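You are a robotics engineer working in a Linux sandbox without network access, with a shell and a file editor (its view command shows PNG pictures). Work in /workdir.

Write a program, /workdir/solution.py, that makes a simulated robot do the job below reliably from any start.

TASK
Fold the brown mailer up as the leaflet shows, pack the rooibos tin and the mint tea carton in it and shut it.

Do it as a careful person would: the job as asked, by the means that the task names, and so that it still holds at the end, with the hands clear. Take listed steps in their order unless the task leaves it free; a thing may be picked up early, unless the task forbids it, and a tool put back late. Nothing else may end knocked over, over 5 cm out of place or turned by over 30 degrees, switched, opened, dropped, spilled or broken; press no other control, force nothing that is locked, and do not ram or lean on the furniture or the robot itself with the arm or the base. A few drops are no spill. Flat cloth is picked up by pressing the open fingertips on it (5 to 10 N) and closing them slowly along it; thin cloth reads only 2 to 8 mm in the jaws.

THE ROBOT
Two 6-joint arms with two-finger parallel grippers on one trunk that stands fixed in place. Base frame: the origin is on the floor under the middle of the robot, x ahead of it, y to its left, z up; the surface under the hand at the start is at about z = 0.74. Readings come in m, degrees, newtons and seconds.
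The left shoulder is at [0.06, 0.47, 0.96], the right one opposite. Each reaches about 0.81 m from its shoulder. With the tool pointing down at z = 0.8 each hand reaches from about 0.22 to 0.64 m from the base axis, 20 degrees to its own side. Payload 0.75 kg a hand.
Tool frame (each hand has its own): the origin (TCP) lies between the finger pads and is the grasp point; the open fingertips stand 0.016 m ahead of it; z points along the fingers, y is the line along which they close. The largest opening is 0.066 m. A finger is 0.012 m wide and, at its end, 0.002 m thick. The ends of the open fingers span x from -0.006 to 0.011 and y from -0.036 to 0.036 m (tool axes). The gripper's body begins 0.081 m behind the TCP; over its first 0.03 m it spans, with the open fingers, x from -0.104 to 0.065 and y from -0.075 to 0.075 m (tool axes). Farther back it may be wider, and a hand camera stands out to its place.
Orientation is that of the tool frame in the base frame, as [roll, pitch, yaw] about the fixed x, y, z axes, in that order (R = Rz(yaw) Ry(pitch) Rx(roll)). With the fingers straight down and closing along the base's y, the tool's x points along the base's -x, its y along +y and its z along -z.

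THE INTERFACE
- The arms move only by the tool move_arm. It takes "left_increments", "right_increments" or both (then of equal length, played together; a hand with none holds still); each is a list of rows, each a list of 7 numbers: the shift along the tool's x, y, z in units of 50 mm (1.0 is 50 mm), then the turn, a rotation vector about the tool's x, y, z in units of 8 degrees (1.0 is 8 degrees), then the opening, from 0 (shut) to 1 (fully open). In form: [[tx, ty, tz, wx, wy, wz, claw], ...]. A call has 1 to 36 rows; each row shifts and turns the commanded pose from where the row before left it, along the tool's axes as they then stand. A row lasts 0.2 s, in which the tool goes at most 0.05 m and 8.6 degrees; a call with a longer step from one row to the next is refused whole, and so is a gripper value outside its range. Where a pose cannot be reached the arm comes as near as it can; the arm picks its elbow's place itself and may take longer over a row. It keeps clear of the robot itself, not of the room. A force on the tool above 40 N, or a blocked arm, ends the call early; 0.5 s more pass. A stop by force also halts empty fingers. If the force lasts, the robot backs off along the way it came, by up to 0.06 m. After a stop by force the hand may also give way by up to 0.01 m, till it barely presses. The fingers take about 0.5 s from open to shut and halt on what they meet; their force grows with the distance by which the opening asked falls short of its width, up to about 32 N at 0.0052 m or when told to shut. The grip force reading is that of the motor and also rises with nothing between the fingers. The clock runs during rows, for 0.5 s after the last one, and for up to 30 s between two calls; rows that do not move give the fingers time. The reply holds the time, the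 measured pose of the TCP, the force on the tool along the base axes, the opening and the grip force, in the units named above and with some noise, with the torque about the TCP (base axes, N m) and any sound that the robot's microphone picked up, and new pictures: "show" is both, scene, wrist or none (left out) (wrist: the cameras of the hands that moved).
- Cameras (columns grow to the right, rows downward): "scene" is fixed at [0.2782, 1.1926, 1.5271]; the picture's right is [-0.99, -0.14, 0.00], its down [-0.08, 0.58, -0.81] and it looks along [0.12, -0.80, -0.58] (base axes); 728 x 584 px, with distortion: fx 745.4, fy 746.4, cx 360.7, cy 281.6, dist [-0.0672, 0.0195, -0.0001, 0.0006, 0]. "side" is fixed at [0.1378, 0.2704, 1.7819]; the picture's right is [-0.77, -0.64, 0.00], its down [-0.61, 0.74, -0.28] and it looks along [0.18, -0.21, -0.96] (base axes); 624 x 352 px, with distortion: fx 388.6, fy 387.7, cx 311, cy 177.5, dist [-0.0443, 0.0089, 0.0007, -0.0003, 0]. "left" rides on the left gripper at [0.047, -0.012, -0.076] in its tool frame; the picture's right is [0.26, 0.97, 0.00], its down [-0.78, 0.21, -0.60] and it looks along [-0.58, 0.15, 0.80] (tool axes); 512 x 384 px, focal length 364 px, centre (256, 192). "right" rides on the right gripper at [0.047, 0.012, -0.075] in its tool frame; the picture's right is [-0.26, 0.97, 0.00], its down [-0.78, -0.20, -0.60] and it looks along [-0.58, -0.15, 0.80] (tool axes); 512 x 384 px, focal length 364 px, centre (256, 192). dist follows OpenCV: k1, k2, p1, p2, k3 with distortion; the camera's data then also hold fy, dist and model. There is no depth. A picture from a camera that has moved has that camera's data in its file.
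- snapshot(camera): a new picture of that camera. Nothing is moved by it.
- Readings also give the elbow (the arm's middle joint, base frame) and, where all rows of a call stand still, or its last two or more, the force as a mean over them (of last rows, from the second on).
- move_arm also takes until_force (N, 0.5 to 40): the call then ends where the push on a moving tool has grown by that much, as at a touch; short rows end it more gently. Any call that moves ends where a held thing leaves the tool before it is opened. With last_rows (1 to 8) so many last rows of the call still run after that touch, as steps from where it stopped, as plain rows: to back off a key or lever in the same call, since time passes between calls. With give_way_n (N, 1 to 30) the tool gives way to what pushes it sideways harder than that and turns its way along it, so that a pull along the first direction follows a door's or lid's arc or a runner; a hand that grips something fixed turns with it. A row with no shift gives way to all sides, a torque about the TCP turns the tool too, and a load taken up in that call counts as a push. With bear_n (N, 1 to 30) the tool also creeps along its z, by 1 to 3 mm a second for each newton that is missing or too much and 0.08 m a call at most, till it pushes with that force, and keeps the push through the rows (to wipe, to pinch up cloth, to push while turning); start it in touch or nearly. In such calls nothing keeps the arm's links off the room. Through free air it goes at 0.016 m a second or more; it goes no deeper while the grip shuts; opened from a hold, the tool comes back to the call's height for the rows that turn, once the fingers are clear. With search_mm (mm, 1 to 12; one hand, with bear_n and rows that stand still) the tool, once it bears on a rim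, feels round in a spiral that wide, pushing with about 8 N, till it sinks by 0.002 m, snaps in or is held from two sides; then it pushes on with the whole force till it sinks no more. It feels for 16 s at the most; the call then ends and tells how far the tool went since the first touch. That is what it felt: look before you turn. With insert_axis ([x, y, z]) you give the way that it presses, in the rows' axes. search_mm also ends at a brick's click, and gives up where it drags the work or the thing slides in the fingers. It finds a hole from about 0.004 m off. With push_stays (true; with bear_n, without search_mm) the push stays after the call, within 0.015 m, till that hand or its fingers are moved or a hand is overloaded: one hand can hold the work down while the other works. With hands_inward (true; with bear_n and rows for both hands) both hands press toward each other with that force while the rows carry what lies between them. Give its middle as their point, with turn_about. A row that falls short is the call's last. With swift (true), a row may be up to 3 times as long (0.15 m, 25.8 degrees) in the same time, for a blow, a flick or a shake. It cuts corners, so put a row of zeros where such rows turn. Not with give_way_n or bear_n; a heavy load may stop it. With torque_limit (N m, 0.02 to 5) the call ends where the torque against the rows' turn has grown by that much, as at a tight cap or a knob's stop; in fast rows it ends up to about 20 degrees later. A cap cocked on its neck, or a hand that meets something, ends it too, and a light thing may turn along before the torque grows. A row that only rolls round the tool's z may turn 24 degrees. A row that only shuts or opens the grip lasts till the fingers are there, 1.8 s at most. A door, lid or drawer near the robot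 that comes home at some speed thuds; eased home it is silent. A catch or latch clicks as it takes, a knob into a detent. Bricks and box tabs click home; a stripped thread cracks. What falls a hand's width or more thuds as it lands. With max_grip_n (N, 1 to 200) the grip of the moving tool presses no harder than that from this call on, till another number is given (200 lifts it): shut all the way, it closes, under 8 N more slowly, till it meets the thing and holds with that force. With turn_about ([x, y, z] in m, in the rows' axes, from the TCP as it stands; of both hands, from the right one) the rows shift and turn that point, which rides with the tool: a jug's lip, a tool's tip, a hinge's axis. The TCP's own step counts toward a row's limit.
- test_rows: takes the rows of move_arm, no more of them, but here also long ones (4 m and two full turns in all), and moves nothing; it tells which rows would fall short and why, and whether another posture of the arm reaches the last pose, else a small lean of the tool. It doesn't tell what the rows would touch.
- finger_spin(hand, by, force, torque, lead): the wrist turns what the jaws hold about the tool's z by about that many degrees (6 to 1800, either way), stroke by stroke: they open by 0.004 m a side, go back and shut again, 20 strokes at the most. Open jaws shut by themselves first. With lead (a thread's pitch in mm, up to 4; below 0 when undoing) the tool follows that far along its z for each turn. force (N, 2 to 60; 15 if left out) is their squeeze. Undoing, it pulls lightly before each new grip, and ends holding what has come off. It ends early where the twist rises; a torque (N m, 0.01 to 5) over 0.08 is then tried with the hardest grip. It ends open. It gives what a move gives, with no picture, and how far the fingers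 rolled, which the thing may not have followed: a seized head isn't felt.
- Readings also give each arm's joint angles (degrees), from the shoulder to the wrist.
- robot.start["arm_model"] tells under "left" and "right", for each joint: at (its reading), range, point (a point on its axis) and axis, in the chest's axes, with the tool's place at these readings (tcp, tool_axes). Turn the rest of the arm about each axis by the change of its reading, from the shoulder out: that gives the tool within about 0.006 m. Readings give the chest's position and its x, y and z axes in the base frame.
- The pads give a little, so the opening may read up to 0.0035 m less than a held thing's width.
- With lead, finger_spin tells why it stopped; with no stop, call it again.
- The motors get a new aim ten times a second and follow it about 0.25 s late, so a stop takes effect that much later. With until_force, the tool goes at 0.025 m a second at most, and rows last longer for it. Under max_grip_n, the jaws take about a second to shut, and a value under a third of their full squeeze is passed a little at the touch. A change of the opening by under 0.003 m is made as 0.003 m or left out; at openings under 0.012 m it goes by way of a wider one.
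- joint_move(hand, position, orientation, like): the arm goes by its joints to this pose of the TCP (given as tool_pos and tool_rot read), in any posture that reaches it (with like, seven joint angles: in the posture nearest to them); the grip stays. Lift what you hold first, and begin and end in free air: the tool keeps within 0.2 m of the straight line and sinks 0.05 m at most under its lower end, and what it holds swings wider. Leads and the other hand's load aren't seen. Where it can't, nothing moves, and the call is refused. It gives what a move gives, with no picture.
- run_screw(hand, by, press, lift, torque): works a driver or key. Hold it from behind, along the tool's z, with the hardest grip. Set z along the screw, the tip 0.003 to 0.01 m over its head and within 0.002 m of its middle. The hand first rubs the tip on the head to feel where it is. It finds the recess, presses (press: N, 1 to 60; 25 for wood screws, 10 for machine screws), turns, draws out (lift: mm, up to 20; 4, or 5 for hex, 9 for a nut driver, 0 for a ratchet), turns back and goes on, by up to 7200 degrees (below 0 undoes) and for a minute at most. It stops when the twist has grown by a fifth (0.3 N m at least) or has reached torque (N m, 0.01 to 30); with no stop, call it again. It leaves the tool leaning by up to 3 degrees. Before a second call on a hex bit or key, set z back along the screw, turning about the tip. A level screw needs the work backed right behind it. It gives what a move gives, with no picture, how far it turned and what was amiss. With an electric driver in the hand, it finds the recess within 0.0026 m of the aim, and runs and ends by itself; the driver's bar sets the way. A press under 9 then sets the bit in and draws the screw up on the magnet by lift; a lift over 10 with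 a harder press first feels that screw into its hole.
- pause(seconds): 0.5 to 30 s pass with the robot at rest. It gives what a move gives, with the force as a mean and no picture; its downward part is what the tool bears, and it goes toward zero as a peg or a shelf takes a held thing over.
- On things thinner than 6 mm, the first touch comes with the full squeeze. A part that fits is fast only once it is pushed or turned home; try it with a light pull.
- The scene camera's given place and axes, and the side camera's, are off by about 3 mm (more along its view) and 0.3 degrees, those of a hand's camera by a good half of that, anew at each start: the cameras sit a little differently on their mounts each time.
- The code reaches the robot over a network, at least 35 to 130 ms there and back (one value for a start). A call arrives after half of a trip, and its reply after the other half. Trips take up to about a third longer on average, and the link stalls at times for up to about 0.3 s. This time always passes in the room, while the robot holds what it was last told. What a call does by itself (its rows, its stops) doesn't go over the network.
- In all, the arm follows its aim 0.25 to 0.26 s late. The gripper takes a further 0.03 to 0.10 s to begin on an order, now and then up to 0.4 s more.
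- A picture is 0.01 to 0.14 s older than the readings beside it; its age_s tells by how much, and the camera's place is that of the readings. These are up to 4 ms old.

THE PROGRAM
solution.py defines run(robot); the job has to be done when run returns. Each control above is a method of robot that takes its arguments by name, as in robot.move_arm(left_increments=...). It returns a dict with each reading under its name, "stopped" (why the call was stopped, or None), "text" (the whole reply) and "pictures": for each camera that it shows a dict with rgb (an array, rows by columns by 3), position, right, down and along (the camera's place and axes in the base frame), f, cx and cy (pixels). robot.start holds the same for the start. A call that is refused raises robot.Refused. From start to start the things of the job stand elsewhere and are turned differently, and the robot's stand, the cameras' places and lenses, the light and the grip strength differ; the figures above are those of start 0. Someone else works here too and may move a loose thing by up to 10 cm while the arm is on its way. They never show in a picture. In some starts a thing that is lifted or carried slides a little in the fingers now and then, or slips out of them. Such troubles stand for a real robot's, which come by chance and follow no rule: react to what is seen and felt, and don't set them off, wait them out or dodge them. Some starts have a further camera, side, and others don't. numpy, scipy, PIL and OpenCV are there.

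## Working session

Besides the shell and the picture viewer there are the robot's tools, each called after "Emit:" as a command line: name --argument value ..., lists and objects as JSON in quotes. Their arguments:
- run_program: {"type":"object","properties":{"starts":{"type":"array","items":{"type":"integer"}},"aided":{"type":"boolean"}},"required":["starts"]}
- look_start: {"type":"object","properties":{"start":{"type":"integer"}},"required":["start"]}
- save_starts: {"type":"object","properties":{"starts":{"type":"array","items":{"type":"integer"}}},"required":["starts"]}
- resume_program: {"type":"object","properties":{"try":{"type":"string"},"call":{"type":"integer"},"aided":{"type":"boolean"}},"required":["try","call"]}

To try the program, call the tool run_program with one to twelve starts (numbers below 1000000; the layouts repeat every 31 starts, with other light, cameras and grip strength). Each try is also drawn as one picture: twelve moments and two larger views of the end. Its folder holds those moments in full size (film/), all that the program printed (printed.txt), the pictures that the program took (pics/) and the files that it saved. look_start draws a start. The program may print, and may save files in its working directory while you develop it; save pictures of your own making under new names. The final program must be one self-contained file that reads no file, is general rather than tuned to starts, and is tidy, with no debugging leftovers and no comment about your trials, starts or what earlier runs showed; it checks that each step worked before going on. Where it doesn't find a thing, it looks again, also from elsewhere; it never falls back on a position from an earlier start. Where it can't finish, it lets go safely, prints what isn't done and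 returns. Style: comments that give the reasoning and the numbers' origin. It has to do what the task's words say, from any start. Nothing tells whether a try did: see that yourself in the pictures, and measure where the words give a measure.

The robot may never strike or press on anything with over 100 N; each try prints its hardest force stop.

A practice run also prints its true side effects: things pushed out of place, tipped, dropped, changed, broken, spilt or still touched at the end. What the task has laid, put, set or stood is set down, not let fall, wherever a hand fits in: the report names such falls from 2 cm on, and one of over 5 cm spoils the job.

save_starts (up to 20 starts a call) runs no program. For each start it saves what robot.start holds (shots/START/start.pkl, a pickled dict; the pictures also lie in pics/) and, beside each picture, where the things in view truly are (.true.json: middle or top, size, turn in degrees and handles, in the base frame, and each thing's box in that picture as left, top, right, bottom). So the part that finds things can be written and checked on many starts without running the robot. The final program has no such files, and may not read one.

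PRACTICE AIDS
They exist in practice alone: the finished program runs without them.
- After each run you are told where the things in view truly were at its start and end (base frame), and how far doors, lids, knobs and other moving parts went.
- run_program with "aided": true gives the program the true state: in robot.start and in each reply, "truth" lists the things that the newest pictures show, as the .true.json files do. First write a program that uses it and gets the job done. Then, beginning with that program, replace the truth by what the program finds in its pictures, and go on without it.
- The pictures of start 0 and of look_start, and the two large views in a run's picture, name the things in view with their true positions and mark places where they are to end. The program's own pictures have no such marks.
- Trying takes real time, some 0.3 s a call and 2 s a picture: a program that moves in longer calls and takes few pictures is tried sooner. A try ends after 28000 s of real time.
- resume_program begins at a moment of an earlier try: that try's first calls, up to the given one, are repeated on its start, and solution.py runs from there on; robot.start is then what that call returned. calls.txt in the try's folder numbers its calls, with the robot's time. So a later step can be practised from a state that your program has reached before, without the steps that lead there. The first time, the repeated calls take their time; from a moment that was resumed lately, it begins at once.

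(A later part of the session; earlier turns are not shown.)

```bash
cd /workdir && cat src/6_fold.py
```

```text
# ---------------------------------------------------------------------------------------------------
# Folding the tray
#
# A crease springs back to about 0.6 of the angle that it was held at, so a wall has to be bent to nearly
# 150 degrees to stand upright. A crease is also stiff beside the mailer's weight (2.2 N m a radian for
# each metre of its length), so one hand holds the floor down while the other one folds.
# ---------------------------------------------------------------------------------------------------

# Where the mailer lies for each step. Flat, it just fits between the table's edge and the leaflet. The front
# wall and its ears need room for a hand between them and the robot, while the other hand still reaches the
# lid. The lid is shut with a hand behind the back wall, which has to be in reach.
FOR_BACK, FOR_FRONT = on_table(0.31, 0), on_table(0.45, 0, -2)
FOR_EARS, FOR_TRAY = on_table(0.405, 0), on_table(0.37, 0)
WALL_STIFFNESS = 0.42  # N m a radian


def lid_angle(bot):
    """The lid's angle from upright."""
    return bot.world.angle('back') - 90 + bot.world.angle('lid')


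def on_floor(x, y, R):
    return at([x, y, THICK], R, TIP)


HOLD = on_floor(-0.012, 0.02, tilt(0, 0, 180))


def placed(bot, goal, slack):
    """Whether the mailer lies at the goal: within 6 mm ahead, 8 mm aside and 2.5 degrees, times the slack."""
    T = bot.world.mailer()
    return max(*abs(T - goal)[:2, 3] / [0.006, 0.008], gap(T, goal)[1] / 2.5) < slack


def way_to(hand, goal):
    """The motion that takes the mailer to the goal, and a little more, since the fingers creep on the card."""
    way = sided(hand.side, inv(hand.world.mailer()) @ goal)
    return between(np.eye(4), way, 1 + min(0.25, 0.02 / np.linalg.norm(way[:3, 3])))


def drag(bot, goal):
    """The hands press on the mailer with 9 N each. Slide it to the goal, against a friction of 0.4."""
    moves, plans = [(hand.plan().end, way_to(hand, goal)) for hand in bot.hands], []
    n = int(max(max(d / 0.01, a / 3) for d, a in (gap(T, way @ T) for T, way in moves))) + 1
    for hand, (T, way) in zip(bot.hands, moves):
        path = [between(np.eye(4), way, (k + 1) / n) @ T for k in range(n)]
        plans.append(hand.plan().line(*path, push=9 * (0.4 * unit((way @ T - T)[:3, 3]) - Z)).relax().by(z=0.03))
    bot.run(*plans)
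    bot.world.expect_mailer(goal, 0.005)


def sliding_grip(hand, goal):
    """Where the hand presses to slide the mailer to the goal.

    On the flat blank it tries places from the outer wall to the lid, since the blank may lie far aside or
    with a corner at the robot's plate. Once a wall is up it goes farther out, clear of the ears.
    """
    flat = hand.angle('back') < 10
    places = [(0, 0.13), (0.015, 0.2), (0.058, 0.125), (0.118, 0.105), (0.15, 0.07)]
    for x, y in places if flat else [(0, 0.2), (0.015, 0.2)]:
        T = on_floor(x, y, tilt(-90, 15 if flat else 8, -90))
        with suppress(Trouble):
            plan = hand.plan().swing(shifted(T, z=0.07), OPEN).line(T, way_to(hand, goal) @ T)
            if hand.bot.clearance([plan], alone=True) > 0.012:
                return T
    raise Trouble(f'the {hand.side} hand cannot get at the mailer')


def slide(bot, goal):
    """Press on both side flaps and slide the mailer until it lies at the goal."""
    for slack in (1, 1, 1, 1.2, 1.4, 1.6, 1.8):
        clear_table(bot)
        if placed(bot, goal, slack):
            return
        before = bot.world.mailer()
        bot.run(*(hand.plan().swing(shifted(sliding_grip(hand, goal), z=0.07), OPEN).stay(2) for hand in bot.hands))
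        bot.look()
        if gap(before, bot.world.mailer())[0] < 0.02:  # else it has been moved meanwhile
            bot.run(*(hand.plan().press(sliding_grip(hand, goal), 9) for hand in bot.hands))
            drag(bot, goal)
        bot.watch()
    raise Trouble('the mailer does not slide into place')


def come(hand, T, opening):
    """From the side to just over a place on the mailer's floor, passing over the walls."""
    return hand.plan().swing(shifted(T, y=0.1, z=0.1), opening).line(shifted(T, z=0.085), shifted(T, z=0.03))


def leave(hand):
    return hand.plan().relax().by(z=0.075).by(y=0.1, z=0.025).retire()


def hold(hand, T, force):
    """Press with both open fingertips. If only one bears, the torque shows it, and the hand is rolled level."""
    hand.plan().press(T, force).run()
    for _ in range(2):
        torque = hand.measured[:3, 0] @ hand.moment
        if abs(torque) < 0.4:
            break
        plan = hand.plan()
        plan.line(plan.end @ pose(TIP, turn(X, sign(hand.side) * torque / 0.8)) @ pose(-TIP)).stay(1).run()


def pry_pose(x, y, z, finger):
    """The outer finger's inner face at a point. The hand leans so that its other finger clears the card."""
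    return at([x, y, z], tilt(-90, 8, 90 - 90 * finger), pad(finger))


def pry(hand, x, y, finger, radius, top):
    """Lift the cut edge at (x, y) of a flap that lies flat, so that it stays up by some 15 mm.

    No finger fits under flat card. But a finger that is pushed against the edge with 7 N grips it by
    friction and takes it up along its arc. A finger that is 1 mm too high would ride over the edge, so the
    hand first feels for the table, and then slides in on it to feel for the edge.
    """
    plan = hand.plan().line(pry_pose(x, y + 0.006, 0.006, finger), opening=OPEN, push=NO_FORCE, step=0.006)
    plan.line(pry_pose(x, y + 0.006, 0, finger), push=-9 * Z, step=0.006).stay(1).run()
    z = min(apply(hand.now, pad(finger))[2], 0)
    plan = hand.plan().line(pry_pose(x, y + 0.006, z, finger), push=-5 * Z)
    plan.line(pry_pose(x, y - 0.004, z, finger), push=-5 * Z - 8 * Y, step=0.003).stay(2).run()
    T = pry_pose(x, apply(hand.now, pad(finger))[1] - 0.001, z, finger)
    plan = hand.plan().line(T, push=-Z - 7 * Y)
    for angle in (1, 4, *range(9, top + 1, 6)):
        c, s = cs(angle)
        plan.line(shifted(T, y=radius * (c - 1), z=radius * s), push=-7 * (c * Y + s * Z) + 1.5 * (c * Z - s * Y))
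    plan.stay(10).by(y=0.012, push=NO_FORCE).by(y=0.023).run()


def wing_grip(angle, wing, slant, opening=THICK, out=0.011):
    """From the side, just above the back wall, with that wall and the lid's wing at these angles.

    slant turns the hand in the wing's plane. The lower finger's end is so far out from the wing's crease.
    """
    M, (c, s) = panel('wing', back=angle, wing=wing), cs(slant)
    R = frame(-c * M[:3, 1] - s * M[:3, 0], y=M[:3, 2])
    return at(apply(M, [WALL + 0.084, WING + out, -THICK / 2]), R, pad(-1, opening))


def lid_grip(angle, opening=THICK, off=0.0):
    return wing_grip(angle, 0, 25, opening, -0.008) @ pose(-off * Y)


def check_grip(hand, least, most, what):
    if not least < hand.width < most:
        raise Trouble(f'the {hand.side} hand has not got hold of {what} (opening {hand.width * 1e3:.1f} mm)')


def grasp_lid(hand):
    """Take the standing lid by its faces. The lower finger keeps its place while the jaws close."""
    angle = hand.angle('back')
    T = lid_grip(angle, 0.04, 0.012)
    plan = hand.plan().swing(backed(T, 0.08), 0.04).line(T, step=0.015)
    for opening in (0.03, 0.02, 0.012):
        plan.line(lid_grip(angle, opening, opening / 2 - 0.006), opening=opening)
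    plan.line(lid_grip(angle), opening=0).stay(2).run()
    check_grip(hand, 0.0008, 0.006, 'the lid')


# The angles of the back wall and the wing, and the hand's slant, that keep the hand's body over the table.
BEND_BACK = np.array([(0, 43, 0), (15, 37, 8), (30, 27, 17), (45, 14, 24), (60, 5, 25), (80, 0, 25), (110, 0, 25),
                      (130, -8, 27), (146, -18, 28)])


def back_grip(angle, opening=THICK):
    return wing_grip(angle, *(np.interp(angle, BEND_BACK[:, 0], column) for column in BEND_BACK.T[1:]), opening)


def lift_wing(hand):
    """Pry up a wing of the flat lid, to have something to raise the back wall by."""
    T = on_floor(0.165, 0.03, tilt(-60, 20, 90))
    hand.bot.run(hand.plan().swing(pry_pose(0.186, WING_EDGE + 0.005, 0.03, 1), OPEN),
                 hand.other.plan().swing(shifted(T, z=0.05), 0))
    hand.other.plan().press(T, 20).run()
    pry(hand, 0.186, WING_EDGE, 1, WING_EDGE - WING, 52)
    hand.bot.run(hand.plan().by(-0.04, 0.04, 0.05), hand.other.plan().relax().by(-0.02, 0.02, 0.06))


def grasp_wing(hand, angle):
    """Take the wing by its faces. The lower finger keeps its place while the jaws close."""
    if angle:
        widest, T = 0.054, back_grip(angle, 0.054) @ pose(-0.012 * Y)
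        plan = hand.plan().swing(backed(T, 0.07), widest).line(T, step=0.01)
    else:  # the finger comes in 2 mm over the table, on which it would stick
        widest, T = OPEN, shifted(wing_grip(0, 35, 0, OPEN), z=-0.0015)
        plan = hand.plan().swing(shifted(T, -0.01, 0.1, 0.083), widest)
        plan.line(shifted(T, 0.011, 0.068, 0.003), step=0.015)
        plan.line(shifted(T, 0.006, 0.028), shifted(T, y=0.007), step=0.008)
    for opening in np.linspace(widest, 0.012, 9):
        plan.line(back_grip(angle, opening), opening=opening, step=0.008)
    plan.line(back_grip(angle), opening=0).stay(2).run()
    check_grip(hand, 0.0008, 0.006, 'the wing')


def back_force(angle):
    """The force on the lid that bends the back wall. Past upright, a push down the wall is added that
    makes the whole force vertical, so that the mailer needs no other hold and does not slide."""
    c, s = cs(angle)
    across = WALL_STIFFNESS * np.radians(0.45 * angle) / 0.084
    along = min(12, across * s / max(-c, 1e-3)) if angle > 85 else 0
    return across * np.array([-s, 0, c]) - along * np.array([c, 0, s])


def back_wall(hand):
    bot, holder = hand.bot, hand.other
    slide(bot, FOR_BACK)
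    if hand.angle('back') < 12 and hand.angle('wing') < 18:
        lift_wing(hand)
        bot.watch({hand.hinge('wing'): 28})
        if hand.angle('wing') < 18:
            raise Trouble('the wing has not come up')
    T = on_floor(-0.01, 0, tilt(0, 0, 180))
    come(holder, T, OPEN).press(T, 17).run()
    first = min(hand.angle('back'), 84) if hand.angle('back') > 10 else 0
    grasp_wing(hand, first)
    plan = hand.plan()
    for angle in (*np.arange(first + 3, 85, 3), 86):
        plan.line(back_grip(angle), push=back_force(angle))
    plan.run()
    check_grip(hand, 0.0008, 0.006, 'the wing')
    holder.plan().relax().by(z=0.03).by(-0.01, 0.22, 0.05).retire().run()
    plan = hand.plan()
    for angle in (*range(90, 131, 5), 134, 138, 142, 145, 147):
        plan.line(back_grip(angle), push=back_force(angle))
    plan.stay(90)  # the crease yields for some 15 s
    for angle in range(140, 89, -10):
        plan.line(back_grip(angle), push=back_force(angle) * max(0.3, (angle - 88) / 58))
    plan.relax().stay(2, 0.04).back(0.06).run()


def shelf(angle):
    """The lower open finger under the front wall, 48 mm from its crease."""
    R = turn(X, -np.interp(angle, [40, 100], [0, 20])) @ tilt(0, np.interp(angle, [20, 100], [54, 50]), 90)
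    return at(apply(panel('front', front=angle), [-WALL - 0.048, 0.07, -THICK / 2]), R, pad(-np.sign(R[0, 1])))


def before_front(hand, angle):
    T = shifted(shelf(angle), x=-0.026)
    return hand.plan().swing(shifted(T, 0.01, 0.03, 0.06), OPEN).line(T)


def push_front(hand, angles, wait):
    """Push the front wall over through the angles, wait, let it spring back and take the hand away."""
    def force(angle):
        c, s = cs(angle)
        across = WALL_STIFFNESS * np.radians(max(0.45 * angle, 15)) / 0.048
        return across * (np.array([s, 0, c]) + np.interp(angle, [70, 125], [0, 0.35]) * np.array([c, 0, -s]))

    plan, holding, rest = hand.plan(), hand.other.plan(), 0.6 * angles[-1]
    for angle in angles:
        plan.line(shelf(angle), push=force(angle))
        # Past upright the push itself bears down on the mailer, and the hold can ease off.
        holding.line(holding.end, push=-np.interp(angle, [115, 135], [20, 13]) * Z)
        holding.stay(len(plan.steps) - len(holding.steps))
    plan.stay(wait)
    for share in (0.8, 0.6, 0.4, 0.2, 0, -0.2):
        angle = rest + share * (angles[-1] - rest)
        plan.line(shelf(angle), push=force(angle) * max(share, 0))
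    hand.bot.run(plan.by(x=-0.015, z=0.02).by(y=0.04, z=0.06), holding)
    leave(hand.other).run()


def lift_front(hand):
    """The front wall is too stiff to pry. So the other hand tips the whole mailer back by its lid, which
    lifts the front edge by 25 mm, and sets that edge down on a finger."""
    bot, holder = hand.bot, hand.other
    slide(bot, FOR_FRONT)
    before_front(hand, 6).run()
    grasp_lid(holder)
    holder.plan().line(*map(lid_grip, np.linspace(hand.angle('back'), 63, 6)[1:])).stay(1).run()
    hand.plan().line(shelf(6), step=0.008).run()
    holder.plan().line(*map(lid_grip, (66, 69, 72, 76, 80))).stay(2, 0.04).back(0.09).retire().run()
    T = on_floor(-0.008, 0.042, tilt(0, 4, 180))
    come(holder, T, OPEN).press(T, 20).run()
    push_front(hand, range(14, 79, 8), 5)


def front_wall(hand):
    bot, holder = hand.bot, hand.other
    slide(bot, FOR_FRONT)
    # The hold is as far back as it can be, since the wall comes over to within 10 mm of the middle.
    T, first = on_floor(0.0355, 0.042, tilt(0, 18.5, 180)), max(hand.angle('front') - 16, 8)
    come(holder, T, OPEN).press(T, 20).run()
    before_front(hand, first).line(shelf(first), step=0.008).run()
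    push_front(hand, [*np.arange(first, 125, 8), 130, 135, 139, 143], 90)


def pinch(plan, place, inside):
    """Squeeze a flap flat against its wall for 3 s, which leaves it at about 98 degrees, and let go.

    place(inside, opening) is the pose with the pushing finger so far inside the wall (both in mm).
    """
    for t in np.linspace(1, 0, 8)[1:]:
        plan.line(place(inside * t, 50 * t), opening=0.05 * t)
    plan.stay(15).run()
    return plan.hand.plan().line(place(36, 60), opening=0.06, step=0.002)


# The way of the finger that sweeps an ear in, and the hand's slope: out from the ear's crease, inside the
# wall, height (mm), degrees. It starts low and far out; else the wall tips and the ear jams on the side flap.
EAR_SWEEP = [(43, -3, 15, 40), (41, 13, 16, 40), (32, 27, 19, 37), (18, 37, 28, 30), (2, 40, 36, 24), (-14, 38, 37, 23)]


def fold_ear(hand, wall):
    """One finger sweeps the ear round while the other passes behind the wall; then they pinch both."""
    def place(out, inside, z, slope, opening=50):
        lean = z / np.tan(np.radians(np.interp(out, [18, 41], [89, hand.angle(wall)])))
        x = WALL + (lean - inside + opening / 2) / 1e3
        return at([x if wall == 'back' else -x, EAR + out / 1e3, z / 1e3],
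                  tilt(-90, 90 - (slope if wall == 'back' else 40), -90), TIP)

    # Overbending the wall has bent the ear back; the finger comes in 22 degrees behind it.
    c, s = cs(min(hand.angle(wall + ' ear'), -10) - 22)
    entry, (out, inside, z, slope) = place(48 * c, 48 * s, 15, 40), EAR_SWEEP[-1]
    plan = hand.plan().swing(shifted(entry, y=0.051, z=0.035), 0.05)
    plan.line(shifted(entry, y=0.031, z=0.005), entry, step=0.015).line(*(place(*p) for p in EAR_SWEEP), step=0.006)
    plan = pinch(plan, lambda inside, opening: place(out, inside, z, slope, opening), inside)
    plan.line(place(10, 36, z, slope, 60), place(70, 36, z + 10, slope + 8, 60), step=0.015).run()


def ears(hand):
    slide(hand.bot, FOR_EARS)
    come(hand.other, HOLD, OPEN).run()
    hold(hand.other, HOLD, 24)
    for wall in ('front', 'back'):
        if hand.angle(wall + ' ear') < 80:
            fold_ear(hand, wall)
    hand.bot.run(hand.plan().retire(), leave(hand.other))


# Shut fingertips under the side flap's free edge: angle of the outer wall, and of the inner wall to it.
UNDER_SIDE = np.array([(0, 20, -100), (15, 33, -100), (30, 43, -105)])
# Then they push it up and over: the same two angles, distance from the free edge (mm), the hand's lean.
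RAISE_SIDE = np.array([(30, 43, 20, 52), (48, 47, 28, 60), (68, 47, 37, 70), (88, 47, 45, 78), (91, 70, 48, 80)])
# The fingers' sides press the ridge down on the ears' edges, which bends the upper of its two creases; left
# to itself, the lower one would take all the bend. Place (mm) and force (N), each inward and down.
RIDGE = [(83, 71.5, 3, 6), (82, 71, 6, 10), (80, 70, 7, 13)]
# The open jaws come over the side. While the outer finger stands the outer wall up, the inner one keeps the
# inner wall just above the ears, which it would drag along; then it rolls that wall in. Rows hold the inner
# finger's y and z (mm), the hand's lean, pitch and yaw, and the opening (mm).
CAGE = np.array([(134, 98, 28, 14, 22, 66), (90, 92, 26, 16, 15, 66), (72, 77, 27, 19, 5, 58), (52, 75, 22, 25, 0, 56),
                 (56, 61, 17, 31, 0, 49), (57, 47, 15, 35, 0, 46), (69, 37, 10, 38, 0, 32)])
# After a roll that has not caught, the inner wall lies level, and the jaws come in lower.
CAGE_AGAIN = np.vstack([(112, 77, 26, 15, 16, 66), (86, 74, 27, 16, 12, 62), CAGE[2:]])
# The angles of the outer wall, its top and the inner wall: as they spring back after the ridge has been
# creased, as they do after a roll that has not caught, and with the tabs in their slots.
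STOOD, ROLLED, CAUGHT = (53, 42, 19), (55, 45, 65), (90, 78, 101)


def under_side(outer, bend, yaw):
    c, s = cs(max(outer + bend, 65))
    edge = apply(panel('inner', outer=outer, top=bend / 3, inner=bend * 2 / 3), [-0.005, INNER_EDGE, 0])
    R = turn(X, -45) @ tilt(0, 0, yaw)
    return at(edge + 0.0052 * np.array([0, s, -c]) - 0.017 * np.array([0, c, s]), R, TIP)


def raise_side(outer, bend, distance, lean):
    R, (c, s) = tilt(-90, lean, -90), cs(max(outer + bend, 110 - lean))
    edge = apply(panel('inner', outer=outer, top=bend / 4, inner=bend * 3 / 4), [-0.01, INNER_EDGE, 0])
    normal = np.array([0, s, -c])
    off = THICK / 2 + TIP_HALF_WIDTH * abs(normal @ R[:, 0])
    return at(edge - distance / 1e3 * np.array([0, c, s]) + off * normal, R, TIP)


def cage(y, z, lean, pitch, yaw, opening):
    R = turn(X, -lean) @ tilt(0, pitch, 180 + yaw)
    return at([0.03, y / 1e3, z / 1e3], R, pad(1, opening / 1e3))


def side_angles(hand, *angles):
    return dict(zip(map(hand.hinge, ('outer', 'top', 'inner')), angles))


def side_lift(hand):
    """The height of the side flap's free edge."""
    return apply(hand.world.panels()[hand.hinge('inner')], [0, sign(hand.side) * INNER_EDGE, 0])[2] - TABLE


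def stand_side(hand):
    """Pry the side flap up, stand the outer wall against the ears and crease the ridge over them."""
    for _ in range(3):
        if side_lift(hand) > 0.012:
            break
        hand.plan().swing(pry_pose(-0.012, INNER_EDGE + 0.005, 0.03, -1), OPEN).run()
        pry(hand, -0.012, INNER_EDGE, -1, INNER_EDGE - TOP, 57)
        hand.bot.look(side_angles(hand, 0, 2, 14), cameras=[hand.side])
    if side_lift(hand) < 0.012:
        raise Trouble('the side flap has not come up')
    T = under_side(*UNDER_SIDE[0])
    plan = hand.plan().swing(shifted(T, y=0.04, z=0.05), 0)
    plan.line(shifted(T, y=0.025, z=0.004), shifted(T, y=0.008), T, step=0.008)
    plan.line(*(under_side(*blend(UNDER_SIDE, t)) for t in quarters(0, 2)), step=0.008)
    for t in quarters(0, 4):
        plan.line(raise_side(*blend(RAISE_SIDE, t)), opening=0.062 if t > 1 else 0, step=0.008)
    for y, z, inward, down in RIDGE:
        plan.line(at([-0.01, y / 1e3, z / 1e3], tilt(-90, 80, -90), TIP + TIP_HALF_WIDTH * X),
                  push=-inward * Y - down * Z).stay(6)
    plan.stay(15).relax().by(y=0.01, z=0.02, step=0.012).by(y=0.04, z=0.015, step=0.012).by(y=0.045, step=0.012)
    plan.retire().stay(2).run()
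    hand.bot.look(side_angles(hand, *STOOD), cameras=[hand.side, 'scene'])
    if hand.angle('outer') < 35 or hand.angle('top') < 25:
        raise Trouble('the outer wall has not stayed up')


def follow_cage(plan, way):
    for t in quarters(0, len(way) - 1):
        key = blend(way, t)
        plan.line(cage(*key), opening=key[-1] / 1e3, step=0.008)
    return plan


def roll_side(hand):
    """Roll the inner wall down inside the ears and click its two tabs into the floor's slots."""
    way = CAGE if hand.angle('top') + hand.angle('inner') < 90 else CAGE_AGAIN
    T = cage(*way[0])
    plan = follow_cage(hand.plan().swing(shifted(T, y=0.03, z=0.01), OPEN).line(T, step=0.01), way)
    clicks = plan.line(cage(76, 35, 2, 38, 0, 30)).stay(6, 0).run()
    # Rolling the pinch shears the three layers (9 mm). The tabs mostly stand on the floor and keep them from
    # closing; a roll outward lifts the inner wall and frees them. The jaws may have shut higher than planned.
    height = max(apply(hand.now, TIP)[2] * 1e3 - 1, 33)
    shut = lambda lean: cage(90, height, lean, 38, 0, 9)
    for lean in range(3, 14, 2):
        clicks += hand.plan().line(shut(lean)).stay(2).run()
        if hand.width < 0.0125:
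            break
    clicks += hand.plan().line(shut(3), spin=3).line(shut(3), push=-7 * Z).run()
    if hand.width < 0.0125 and height < 50:
        # The holder makes room. A roll inward drives the inner wall down, and each of its tabs clicks.
        hand.other.plan().relax().by(y=0.005, z=0.02).by(y=0.025, z=0.06).by(y=0.09, z=0.03).run()
        for lean in range(-3, -22, -3):
            clicks += hand.plan().line(shut(lean)).stay(2).run()
            if clicks >= 2:
                break
        hand.plan().line(shut(lean - 9), spin=3).stay(2).run()
    if clicks:
        hand.plan().relax().stay(4, 0.035).back(0.06).by(y=0.06, z=0.035).run()
    else:  # the side will spring open, and would hook a hand that went straight out
        plan = hand.plan().relax().line(cage(76, 35, 2, 38, 0, 30), opening=0.03, spin=3)
        follow_cage(plan, CAGE_AGAIN[::-1]).by(y=0.04, z=0.02).run()
        raise Trouble('the tabs have not clicked')


def square_tray(bot):
    """Take a tray that has strayed by its front wall and draw it back. The lid must still be straight."""
    for slack in (1.2, 1.5, 2):
        if placed(bot, FOR_TRAY, slack):
            return
        hand = bot.nearer
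        T = at([-WALL - 0.042 * cs(hand.angle('front'))[0], 0.025, 0.042], tilt(0, 0, -90), TIP)
        way_in = shifted(T, y=0.12, z=0.09), shifted(T, z=0.08), shifted(T, z=0.03)
        hand.plan().swing(way_in[0], 0.04).line(*way_in[1:]).line(T, step=0.01).stay(5, 0).run()
        check_grip(hand, 0.0008, 0.006, 'the front wall')
        bot.world.expect_mailer(FOR_TRAY, 0.005)
        hand.plan().line(shifted(T, z=0.002), step=0.01, spin=3).line(T).stay(2).stay(3, 0.03).line(*way_in[::-1]).run()
        bot.watch()


def side_wall(hand):
    bot = hand.bot
    if max(abs(h.angle('outer')) for h in bot.hands) < 15:
        slide(bot, FOR_TRAY)
    else:
        clear_table(bot)
        square_tray(bot)
    T = on_floor(-0.005, 0.042, tilt(-90, 14, 180))
    come(hand.other, T, 0).press(T, 20).run()
    if hand.angle('outer') < 35 or hand.angle('top') < 25:
        stand_side(hand)
    roll_side(hand)


def side_caught(hand):
    """Only the tabs can keep the side rolled up once the hands are off it. From then on it is rigid."""
    caught = hand.angle('outer') > 82 and hand.angle('top') + hand.angle('inner') > 160
    if caught:
        rigid = {**side_angles(hand, *CAUGHT), hand.hinge('front ear'): 90, hand.hinge('back ear'): 90}
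        if hand.other.hinge('outer') in hand.bot.known:
            rigid.update(front=90, back=90)
        hand.world.expect(rigid, 0.5)
        hand.bot.known.update(rigid)
    return caught
```

```bash
cd /workdir && cat src/5_motion.py
```

```text
# ---------------------------------------------------------------------------------------------------
# Motion
# ---------------------------------------------------------------------------------------------------

# From here a hand is clear of the mailer in any state, and its camera takes in the whole of it.
WATCH = pose([0, 0.25, 0.12], tilt(-90, 25, -90))


class Hand:
    """One arm. Its poses and forces are given in the mailer's frame, and as if it were the left arm."""

    def __init__(self, bot, side):
        self.bot, self.side, self.world, self.chain = bot, side, bot.world, bot.world.chain[side]
        self.read(bot.robot.start)
        self.restart()
        self.opening = self.width

    def read(self, reply):
        R = Rotation.from_euler('xyz', reply[self.side + '_tool_rot'], degrees=True).as_matrix()
        self.measured = pose(reply[self.side + '_tool_pos'], R)
        rough = np.radians(reply[self.side + '_joint angles'])[Chain.JOINTS]
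        self.reading = self.chain.ik(self.measured, rough)  # the pose is read more finely than the joints
        self.width = reply[self.side + '_gripper_width']
        self.moment = np.array(reply[self.side + '_moment'])

    def restart(self):
        """Take the measured pose for the commanded one, as the robot does when it stops a move."""
        self.commanded, self.q, self.force, self.way = self.measured, self.reading, NO_FORCE, np.zeros(6)

    @property
    def other(self):
        return self.bot.hands[1 - SIDES.index(self.side)]

    @property
    def offsets(self):
        return self.world.x[World.OFFSETS[self.side]]

    def true_pose(self, q):
        return self.chain.fk(q + self.offsets)

    def to_base(self, T):
        return self.world.mailer() @ sided(self.side, T)

    def from_base(self, T):
        return sided(self.side, inv(self.world.mailer()) @ T)

    @property
    def now(self):
        return self.from_base(self.true_pose(self.reading))

    @property
    def post(self):
        """Where the hand watches from. It follows the mailer, but not its turn and not far aside."""
        x, y = self.world.mailer()[:2, 3]
        return self.from_base(on_table(max(x, 0.31), np.clip(y, -0.05, 0.05)) @ sided(self.side, WATCH))

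    def hinge(self, name):
        """The hinge of that name; of a pair, the one on this hand's side."""
        return name if name in HINGES else f'{self.side} {name}'

    def angle(self, name):
        return self.world.angle(self.hinge(name))

    def plan(self):
        return Plan(self)

    def commands(self, steps):
        """For each step of a plan, the poses to command (within a row's limits), the opening and the force.

        The joints are springs with friction, so the command leads the wanted pose by the friction's lag
        and by the deflection that gives the wanted force. That sets forces far better than they are read.
        """
        out, A = [], self.commanded
        settled = (self.q if self.force.any() else self.reading).copy()
        least = np.radians(0.08)
        for q, opening, F in steps:
            T, J = self.chain.jacobian(q)
            bend, more = (J.T @ np.r_[f, np.cross(T[:3, :3] @ TIP, f)] / STIFFNESS for f in (F, F - self.force))
            # A push that only eases keeps its lead; reversing that would let go altogether.
            moves, loads = abs(q - settled) > least, (abs(more) > least) & ((F - self.force) @ F >= 0)
            self.way = np.where(moves, np.sign(q - settled), np.where(loads, np.sign(more), self.way))
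            settled[moves] = q[moves]
            B = self.chain.fk(q + self.chain.lead(q, self.way) + bend)
            distance, angle = gap(A, B)
            n = int(np.ceil(max(distance / 0.049, angle / 7.9, 1e-9)))
            out.append([(between(A, B, (k + 1) / n), opening, F) for k in range(n)])
            A, self.q, self.opening, self.force = B, q, opening, F
        return out

    def row(self, T, opening):
        """The row of move_arm that takes the commanded pose to T."""
        D, self.commanded = inv(self.commanded) @ T, T
        claw = float(np.clip(opening / OPEN, 0, 1))
        return [*(D[:3, 3] / 0.05).tolist(), *(np.degrees(rotvec(D[:3, :3])) / 8).tolist(), claw]


class Plan:
    """A hand's next moves, built up by chained calls.

    Each step lasts 0.2 s and holds the joint readings to reach, the opening, and the force that the
    fingertips are to exert. An opening or a push stays until another one is given.
    """

    def __init__(self, hand):
        self.hand, self.steps = hand, []
        self.q, self.opening, self.force = hand.q, hand.opening, hand.force

    @property
    def end(self):
        return self.hand.from_base(self.hand.true_pose(self.q))

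    def add(self, q, opening, force):
        self.q, self.opening, self.force = q, self.opening if opening is None else opening, force
        self.steps.append((self.q, self.opening, self.force))

    def reaching(self, T, true_q):
        q = true_q - self.hand.offsets
        if gap(self.hand.true_pose(q), T)[0] > 2e-4 or self.hand.chain.room(q) < 2:
            raise Trouble(f'the {self.hand.side} hand cannot reach {T[:3, 3].round(3)}')
        return q

    def line(self, *targets, opening=None, push=None, step=0.025, spin=6):
        """Straight lines through the targets, by at most step, spin and 5 N at a time."""
        hand = self.hand
        for target in targets:
            A, B, F = hand.true_pose(self.q), hand.to_base(target), self.force
            G = F if push is None else hand.world.mailer()[:3, :3] @ (push * [1, sign(hand.side), 1])
            distance, angle = gap(A, B)
            n = max(1, int(np.ceil(max(distance / step, angle / spin, np.linalg.norm(G - F) / 5) - 1e-6)))
            for t in np.arange(1, n + 1) / n:
                T = between(A, B, t)
                self.add(self.reaching(T, hand.chain.ik(T, self.q + hand.offsets)), opening, F + (G - F) * t)
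        return self

    def swing(self, target, opening=None):
        """Even turns of the joints to the target, slower at the end so that the arm does not overrun."""
        chain, start, T = self.hand.chain, self.q, self.hand.to_base(target)
        change = self.reaching(T, chain.posture(T)) - start
        path = [chain.fk(start + change * t) for t in np.linspace(0, 1, 9)]
        n = int(np.ceil(8 * max(max(d / 0.04, a / 7) for d, a in map(gap, path, path[1:]))))
        done = np.cumsum([0.5] + [1] * max(n - 1, 0) + [0.5, 0.2])
        for t in done / done[-1]:
            self.add(start + change * t, opening, NO_FORCE)
        return self

    def retire(self):
        return self.swing(self.hand.post, OPEN)

    def stay(self, n, opening=None):
        for _ in range(n):
            self.add(self.q, opening, self.force)
        return self

    def by(self, x=0.0, y=0.0, z=0.0, **options):
        return self.line(shifted(self.end, x, y, z), **options)

    def back(self, distance, **options):
        return self.line(backed(self.end, distance), **options)

    def relax(self):
        return self.line(self.end, push=NO_FORCE)

    def press(self, T, force):
        return self.line(shifted(T, z=0.006), T, step=0.01).line(T, push=-force * Z)

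    def run(self, **options):
        return self.hand.bot.run(self, **options)


class Bot:
    """The robot: it plays plans, takes pictures and keeps the World up to date."""

    def __init__(self, robot):
        self.robot, self.world = robot, World(robot.start)
        self.hands = self.left, self.right = [Hand(self, side) for side in SIDES]
        self.fixed_cameras = [name for name in robot.start['pictures'] if name not in SIDES]
        self.things = [Thing(name, self) for name in GOODS]
        self.tints = {}      # the table's colour in each camera
        self.known = set()   # the hinges whose angles need not be searched for

    @property
    def nearer(self):
        """The hand on the side that the mailer has strayed to."""
        return self.left if self.world.mailer()[1, 3] > 0 else self.right

    def call(self, control, **arguments):
        try:
            return getattr(self.robot, control)(**arguments)
        except self.robot.Refused as refusal:
            raise Unfinished(f'the robot refused a call: {refusal}')

    def clearance(self, plans, alone=False):
        """The least room between a hand and the table, the robot's plate or (unless alone) the other hand."""
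        steps = {hand: [(hand.q, hand.opening, None)] for hand in self.hands}
        steps.update({plan.hand: plan.steps for plan in plans})
        least = np.inf
        for i in range(max(map(len, steps.values()))):
            places = {hand: (hand.side, hand.true_pose(q), opening) for hand, own in steps.items()
                      for q, opening, _ in [own[min(i, len(own) - 1)]]}
            for hand, (side, T, opening) in places.items():
                points = apply(T, hand_points(side, opening))
                if any(plan.hand is hand for plan in plans):
                    least = min(least, distance_to_plate(points), points[:BODY_POINTS, 2].min() - TABLE)
                if not alone:
                    least = min(least, distance_to_hand(points, *places[hand.other]))
        return least

    def room_to_card(self, hand, q, opening, standing=False):
        """The room between a hand and the mailer, or only those of its parts that stand off the table."""
        card = np.vstack([apply(T, CARD_POINTS[name]) for name, T in self.world.panels().items()])
        card = card[card[:, 2] > TABLE + 0.01] if standing else card
        return distance_to_hand(card, hand.side, hand.true_pose(q), opening) if len(card) else np.inf

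    def run(self, *plans, carrying=False, **options):
        """Play the plans together. Returns the number of clicks heard.

        Two kinds of stop are no mishap, and the move is taken up where it ended. Card that slides between
        closing jaws counts as lost. And a hand that presses on purpose reads up to 20 N of friction on top,
        so that a mere jolt can trip the limit; that is let pass once.
        """
        if self.clearance(plans) < -0.002:
            raise Trouble('a hand would run into the robot or the table')
        hands, n, aims, clicks = [plan.hand for plan in plans], max(len(plan.steps) for plan in plans), [], 0
        commands = [plan.hand.commands(plan.steps + plan.steps[-1:] * (n - len(plan.steps))) for plan in plans]
        for step in zip(*commands):
            aims += [{hand: poses[min(k, len(poses) - 1)] for hand, poses in zip(hands, step)}
                     for k in range(max(map(len, step)))]
        jolted = False
        while aims:
            reply = self.call('move_arm', **options, **{
                hand.side + '_increments': [hand.row(*aim[hand][:2]) for aim in aims[:36]] for hand in aims[0]})
            for hand in self.hands:
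                hand.read(reply)
            clicks += reply.get('heard', '').count('click')
            stop = reply['stopped']
            if not stop:
                aims = aims[36:]
                continue
            # A stop also eases off a hand that was holding still, which then has to press again.
            row, still = re.search(r'row (\d+)', stop), {h: (h.commanded, h.opening, h.force) for h in self.hands}
            aims = [{**still, **aim} for aim in aims[int(row[1]) - 1 if row else 0:]] or [still]
            jolt = not jolted and any(f'({hand.side} hand): the force' in stop and np.linalg.norm(F) > 8
                                      for hand, (_, _, F) in aims[0].items())
            if not (jolt or ('left the tool' in stop and not carrying)):
                for hand in self.hands:
                    hand.restart()
                raise Trouble(stop)
            aims[:1] = [{hand: (between(hand.measured, T, t), *rest) for hand, (T, *rest) in aims[0].items()}
                        for t in (0.33, 0.67, 1)]
            jolted |= jolt
            for hand in self.hands:
                hand.commanded = hand.measured
        return clicks

    def view(self, name, picture):
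        hand = dict(zip(SIDES, self.hands)).get(name)
        return View(name, picture, self.tints, *((hand.reading, hand.width) if hand else ()))

    def snap(self, cameras):
        return [self.view(name, self.call('snapshot', camera=name)['pictures'][name]) for name in cameras]

    def look(self, *outcomes, cameras=('left', 'right', 'scene')):
        """Find the mailer again. Each outcome gives angles that the last step may have left hinges at.

        The first outcome is the likeliest, but those hinges may be anywhere, or have stayed as they were.
        Any other hinge that is bent may have given by a few degrees. The mailer mostly creeps by some
        millimetres; if it is not found there, it is sought as far off as someone may have moved it.
        """
        world, views = self.world, self.snap(cameras)
        free, before = [hinge for hinge in HINGES if hinge not in self.known], world.mailer()
        outcomes = [{hinge: angle for hinge, angle in angles.items() if hinge in free} for angles in outcomes]
        expected = outcomes[0] if outcomes else {}
        guesses = [*outcomes[1:], {hinge: world.angle(hinge) for hinge in expected}] if outcomes else []
        world.expect({hinge: world.angle(hinge) for hinge in free if abs(world.angle(hinge)) > 2}, 3)
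        world.expect(expected, 8)
        for doubt, hinges in ((0.005, expected), (0.04, expected), (0.005, free), (0.08, free)):
            world.expect({hinge: world.angle(hinge) for hinge in hinges}, 8)
            world.expect_mailer(before, doubt)
            if world.look(views, hinges, 6 if doubt < 0.01 else 14, guesses):
                if gap(before, world.mailer())[0] > 0.012:  # a fit from far off is rough
                    world.expect_mailer(world.mailer(), 0.005)
                    world.look(views, hinges)
                return views
        raise Trouble('the mailer is not seen as expected')

    def watch(self, *outcomes):
        self.run(*(hand.plan().retire().stay(2) for hand in self.hands))
        for hand in self.hands:
            # Rows give only steps, so the commanded pose is known only by counting, and a stop upsets that count
            # by some 5 mm. It shows in where the hand has come to rest, which also scatters by 1 to 2 mm.
            aim = hand.chain.fk(hand.q)
            share = np.interp(gap(hand.measured, aim)[0], [0.003, 0.008], [0.4, 1])
            hand.commanded = between(aim, hand.measured, share) @ inv(aim) @ hand.commanded
        views = self.look(*outcomes)
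        for thing in self.things:
            thing.follow(views)

    def withdraw(self):
        """Ease off, let go, and take each hand out by the way that brushes least card."""
        self.run(*(hand.plan().relax().stay(2) for hand in self.hands))
        holding = [hand for hand in self.hands if hand.width - hand.opening > 0.001]
        if holding:
            self.run(*(hand.plan().stay(4, min(hand.width + 0.02, OPEN)) for hand in holding), max_grip_n=200)
        for hand in self.hands:
            ways = []
            for back, out, up in ((0, 0, 0), (0.08, 0, 0), (0, 0, 0.09), (0, 0.08, 0.02), (0.04, 0.03, 0.08),
                                  (0, 0.03, 0), (0.12, 0, 0.02), (0, 0.06, 0.08)):
                try:
                    plan = hand.plan().back(back, step=0.01).by(y=out, z=up, step=0.01).swing(hand.post)
                except Trouble:
                    continue
                brushed = sum(max(0.004 - self.room_to_card(hand, q, opening), 0) for q, opening, _ in plan.steps)
                if self.clearance([plan]) > -0.002:
                    ways.append((brushed, plan))
            if ways:
                min(ways, key=lambda way: way[0])[1].run()
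```

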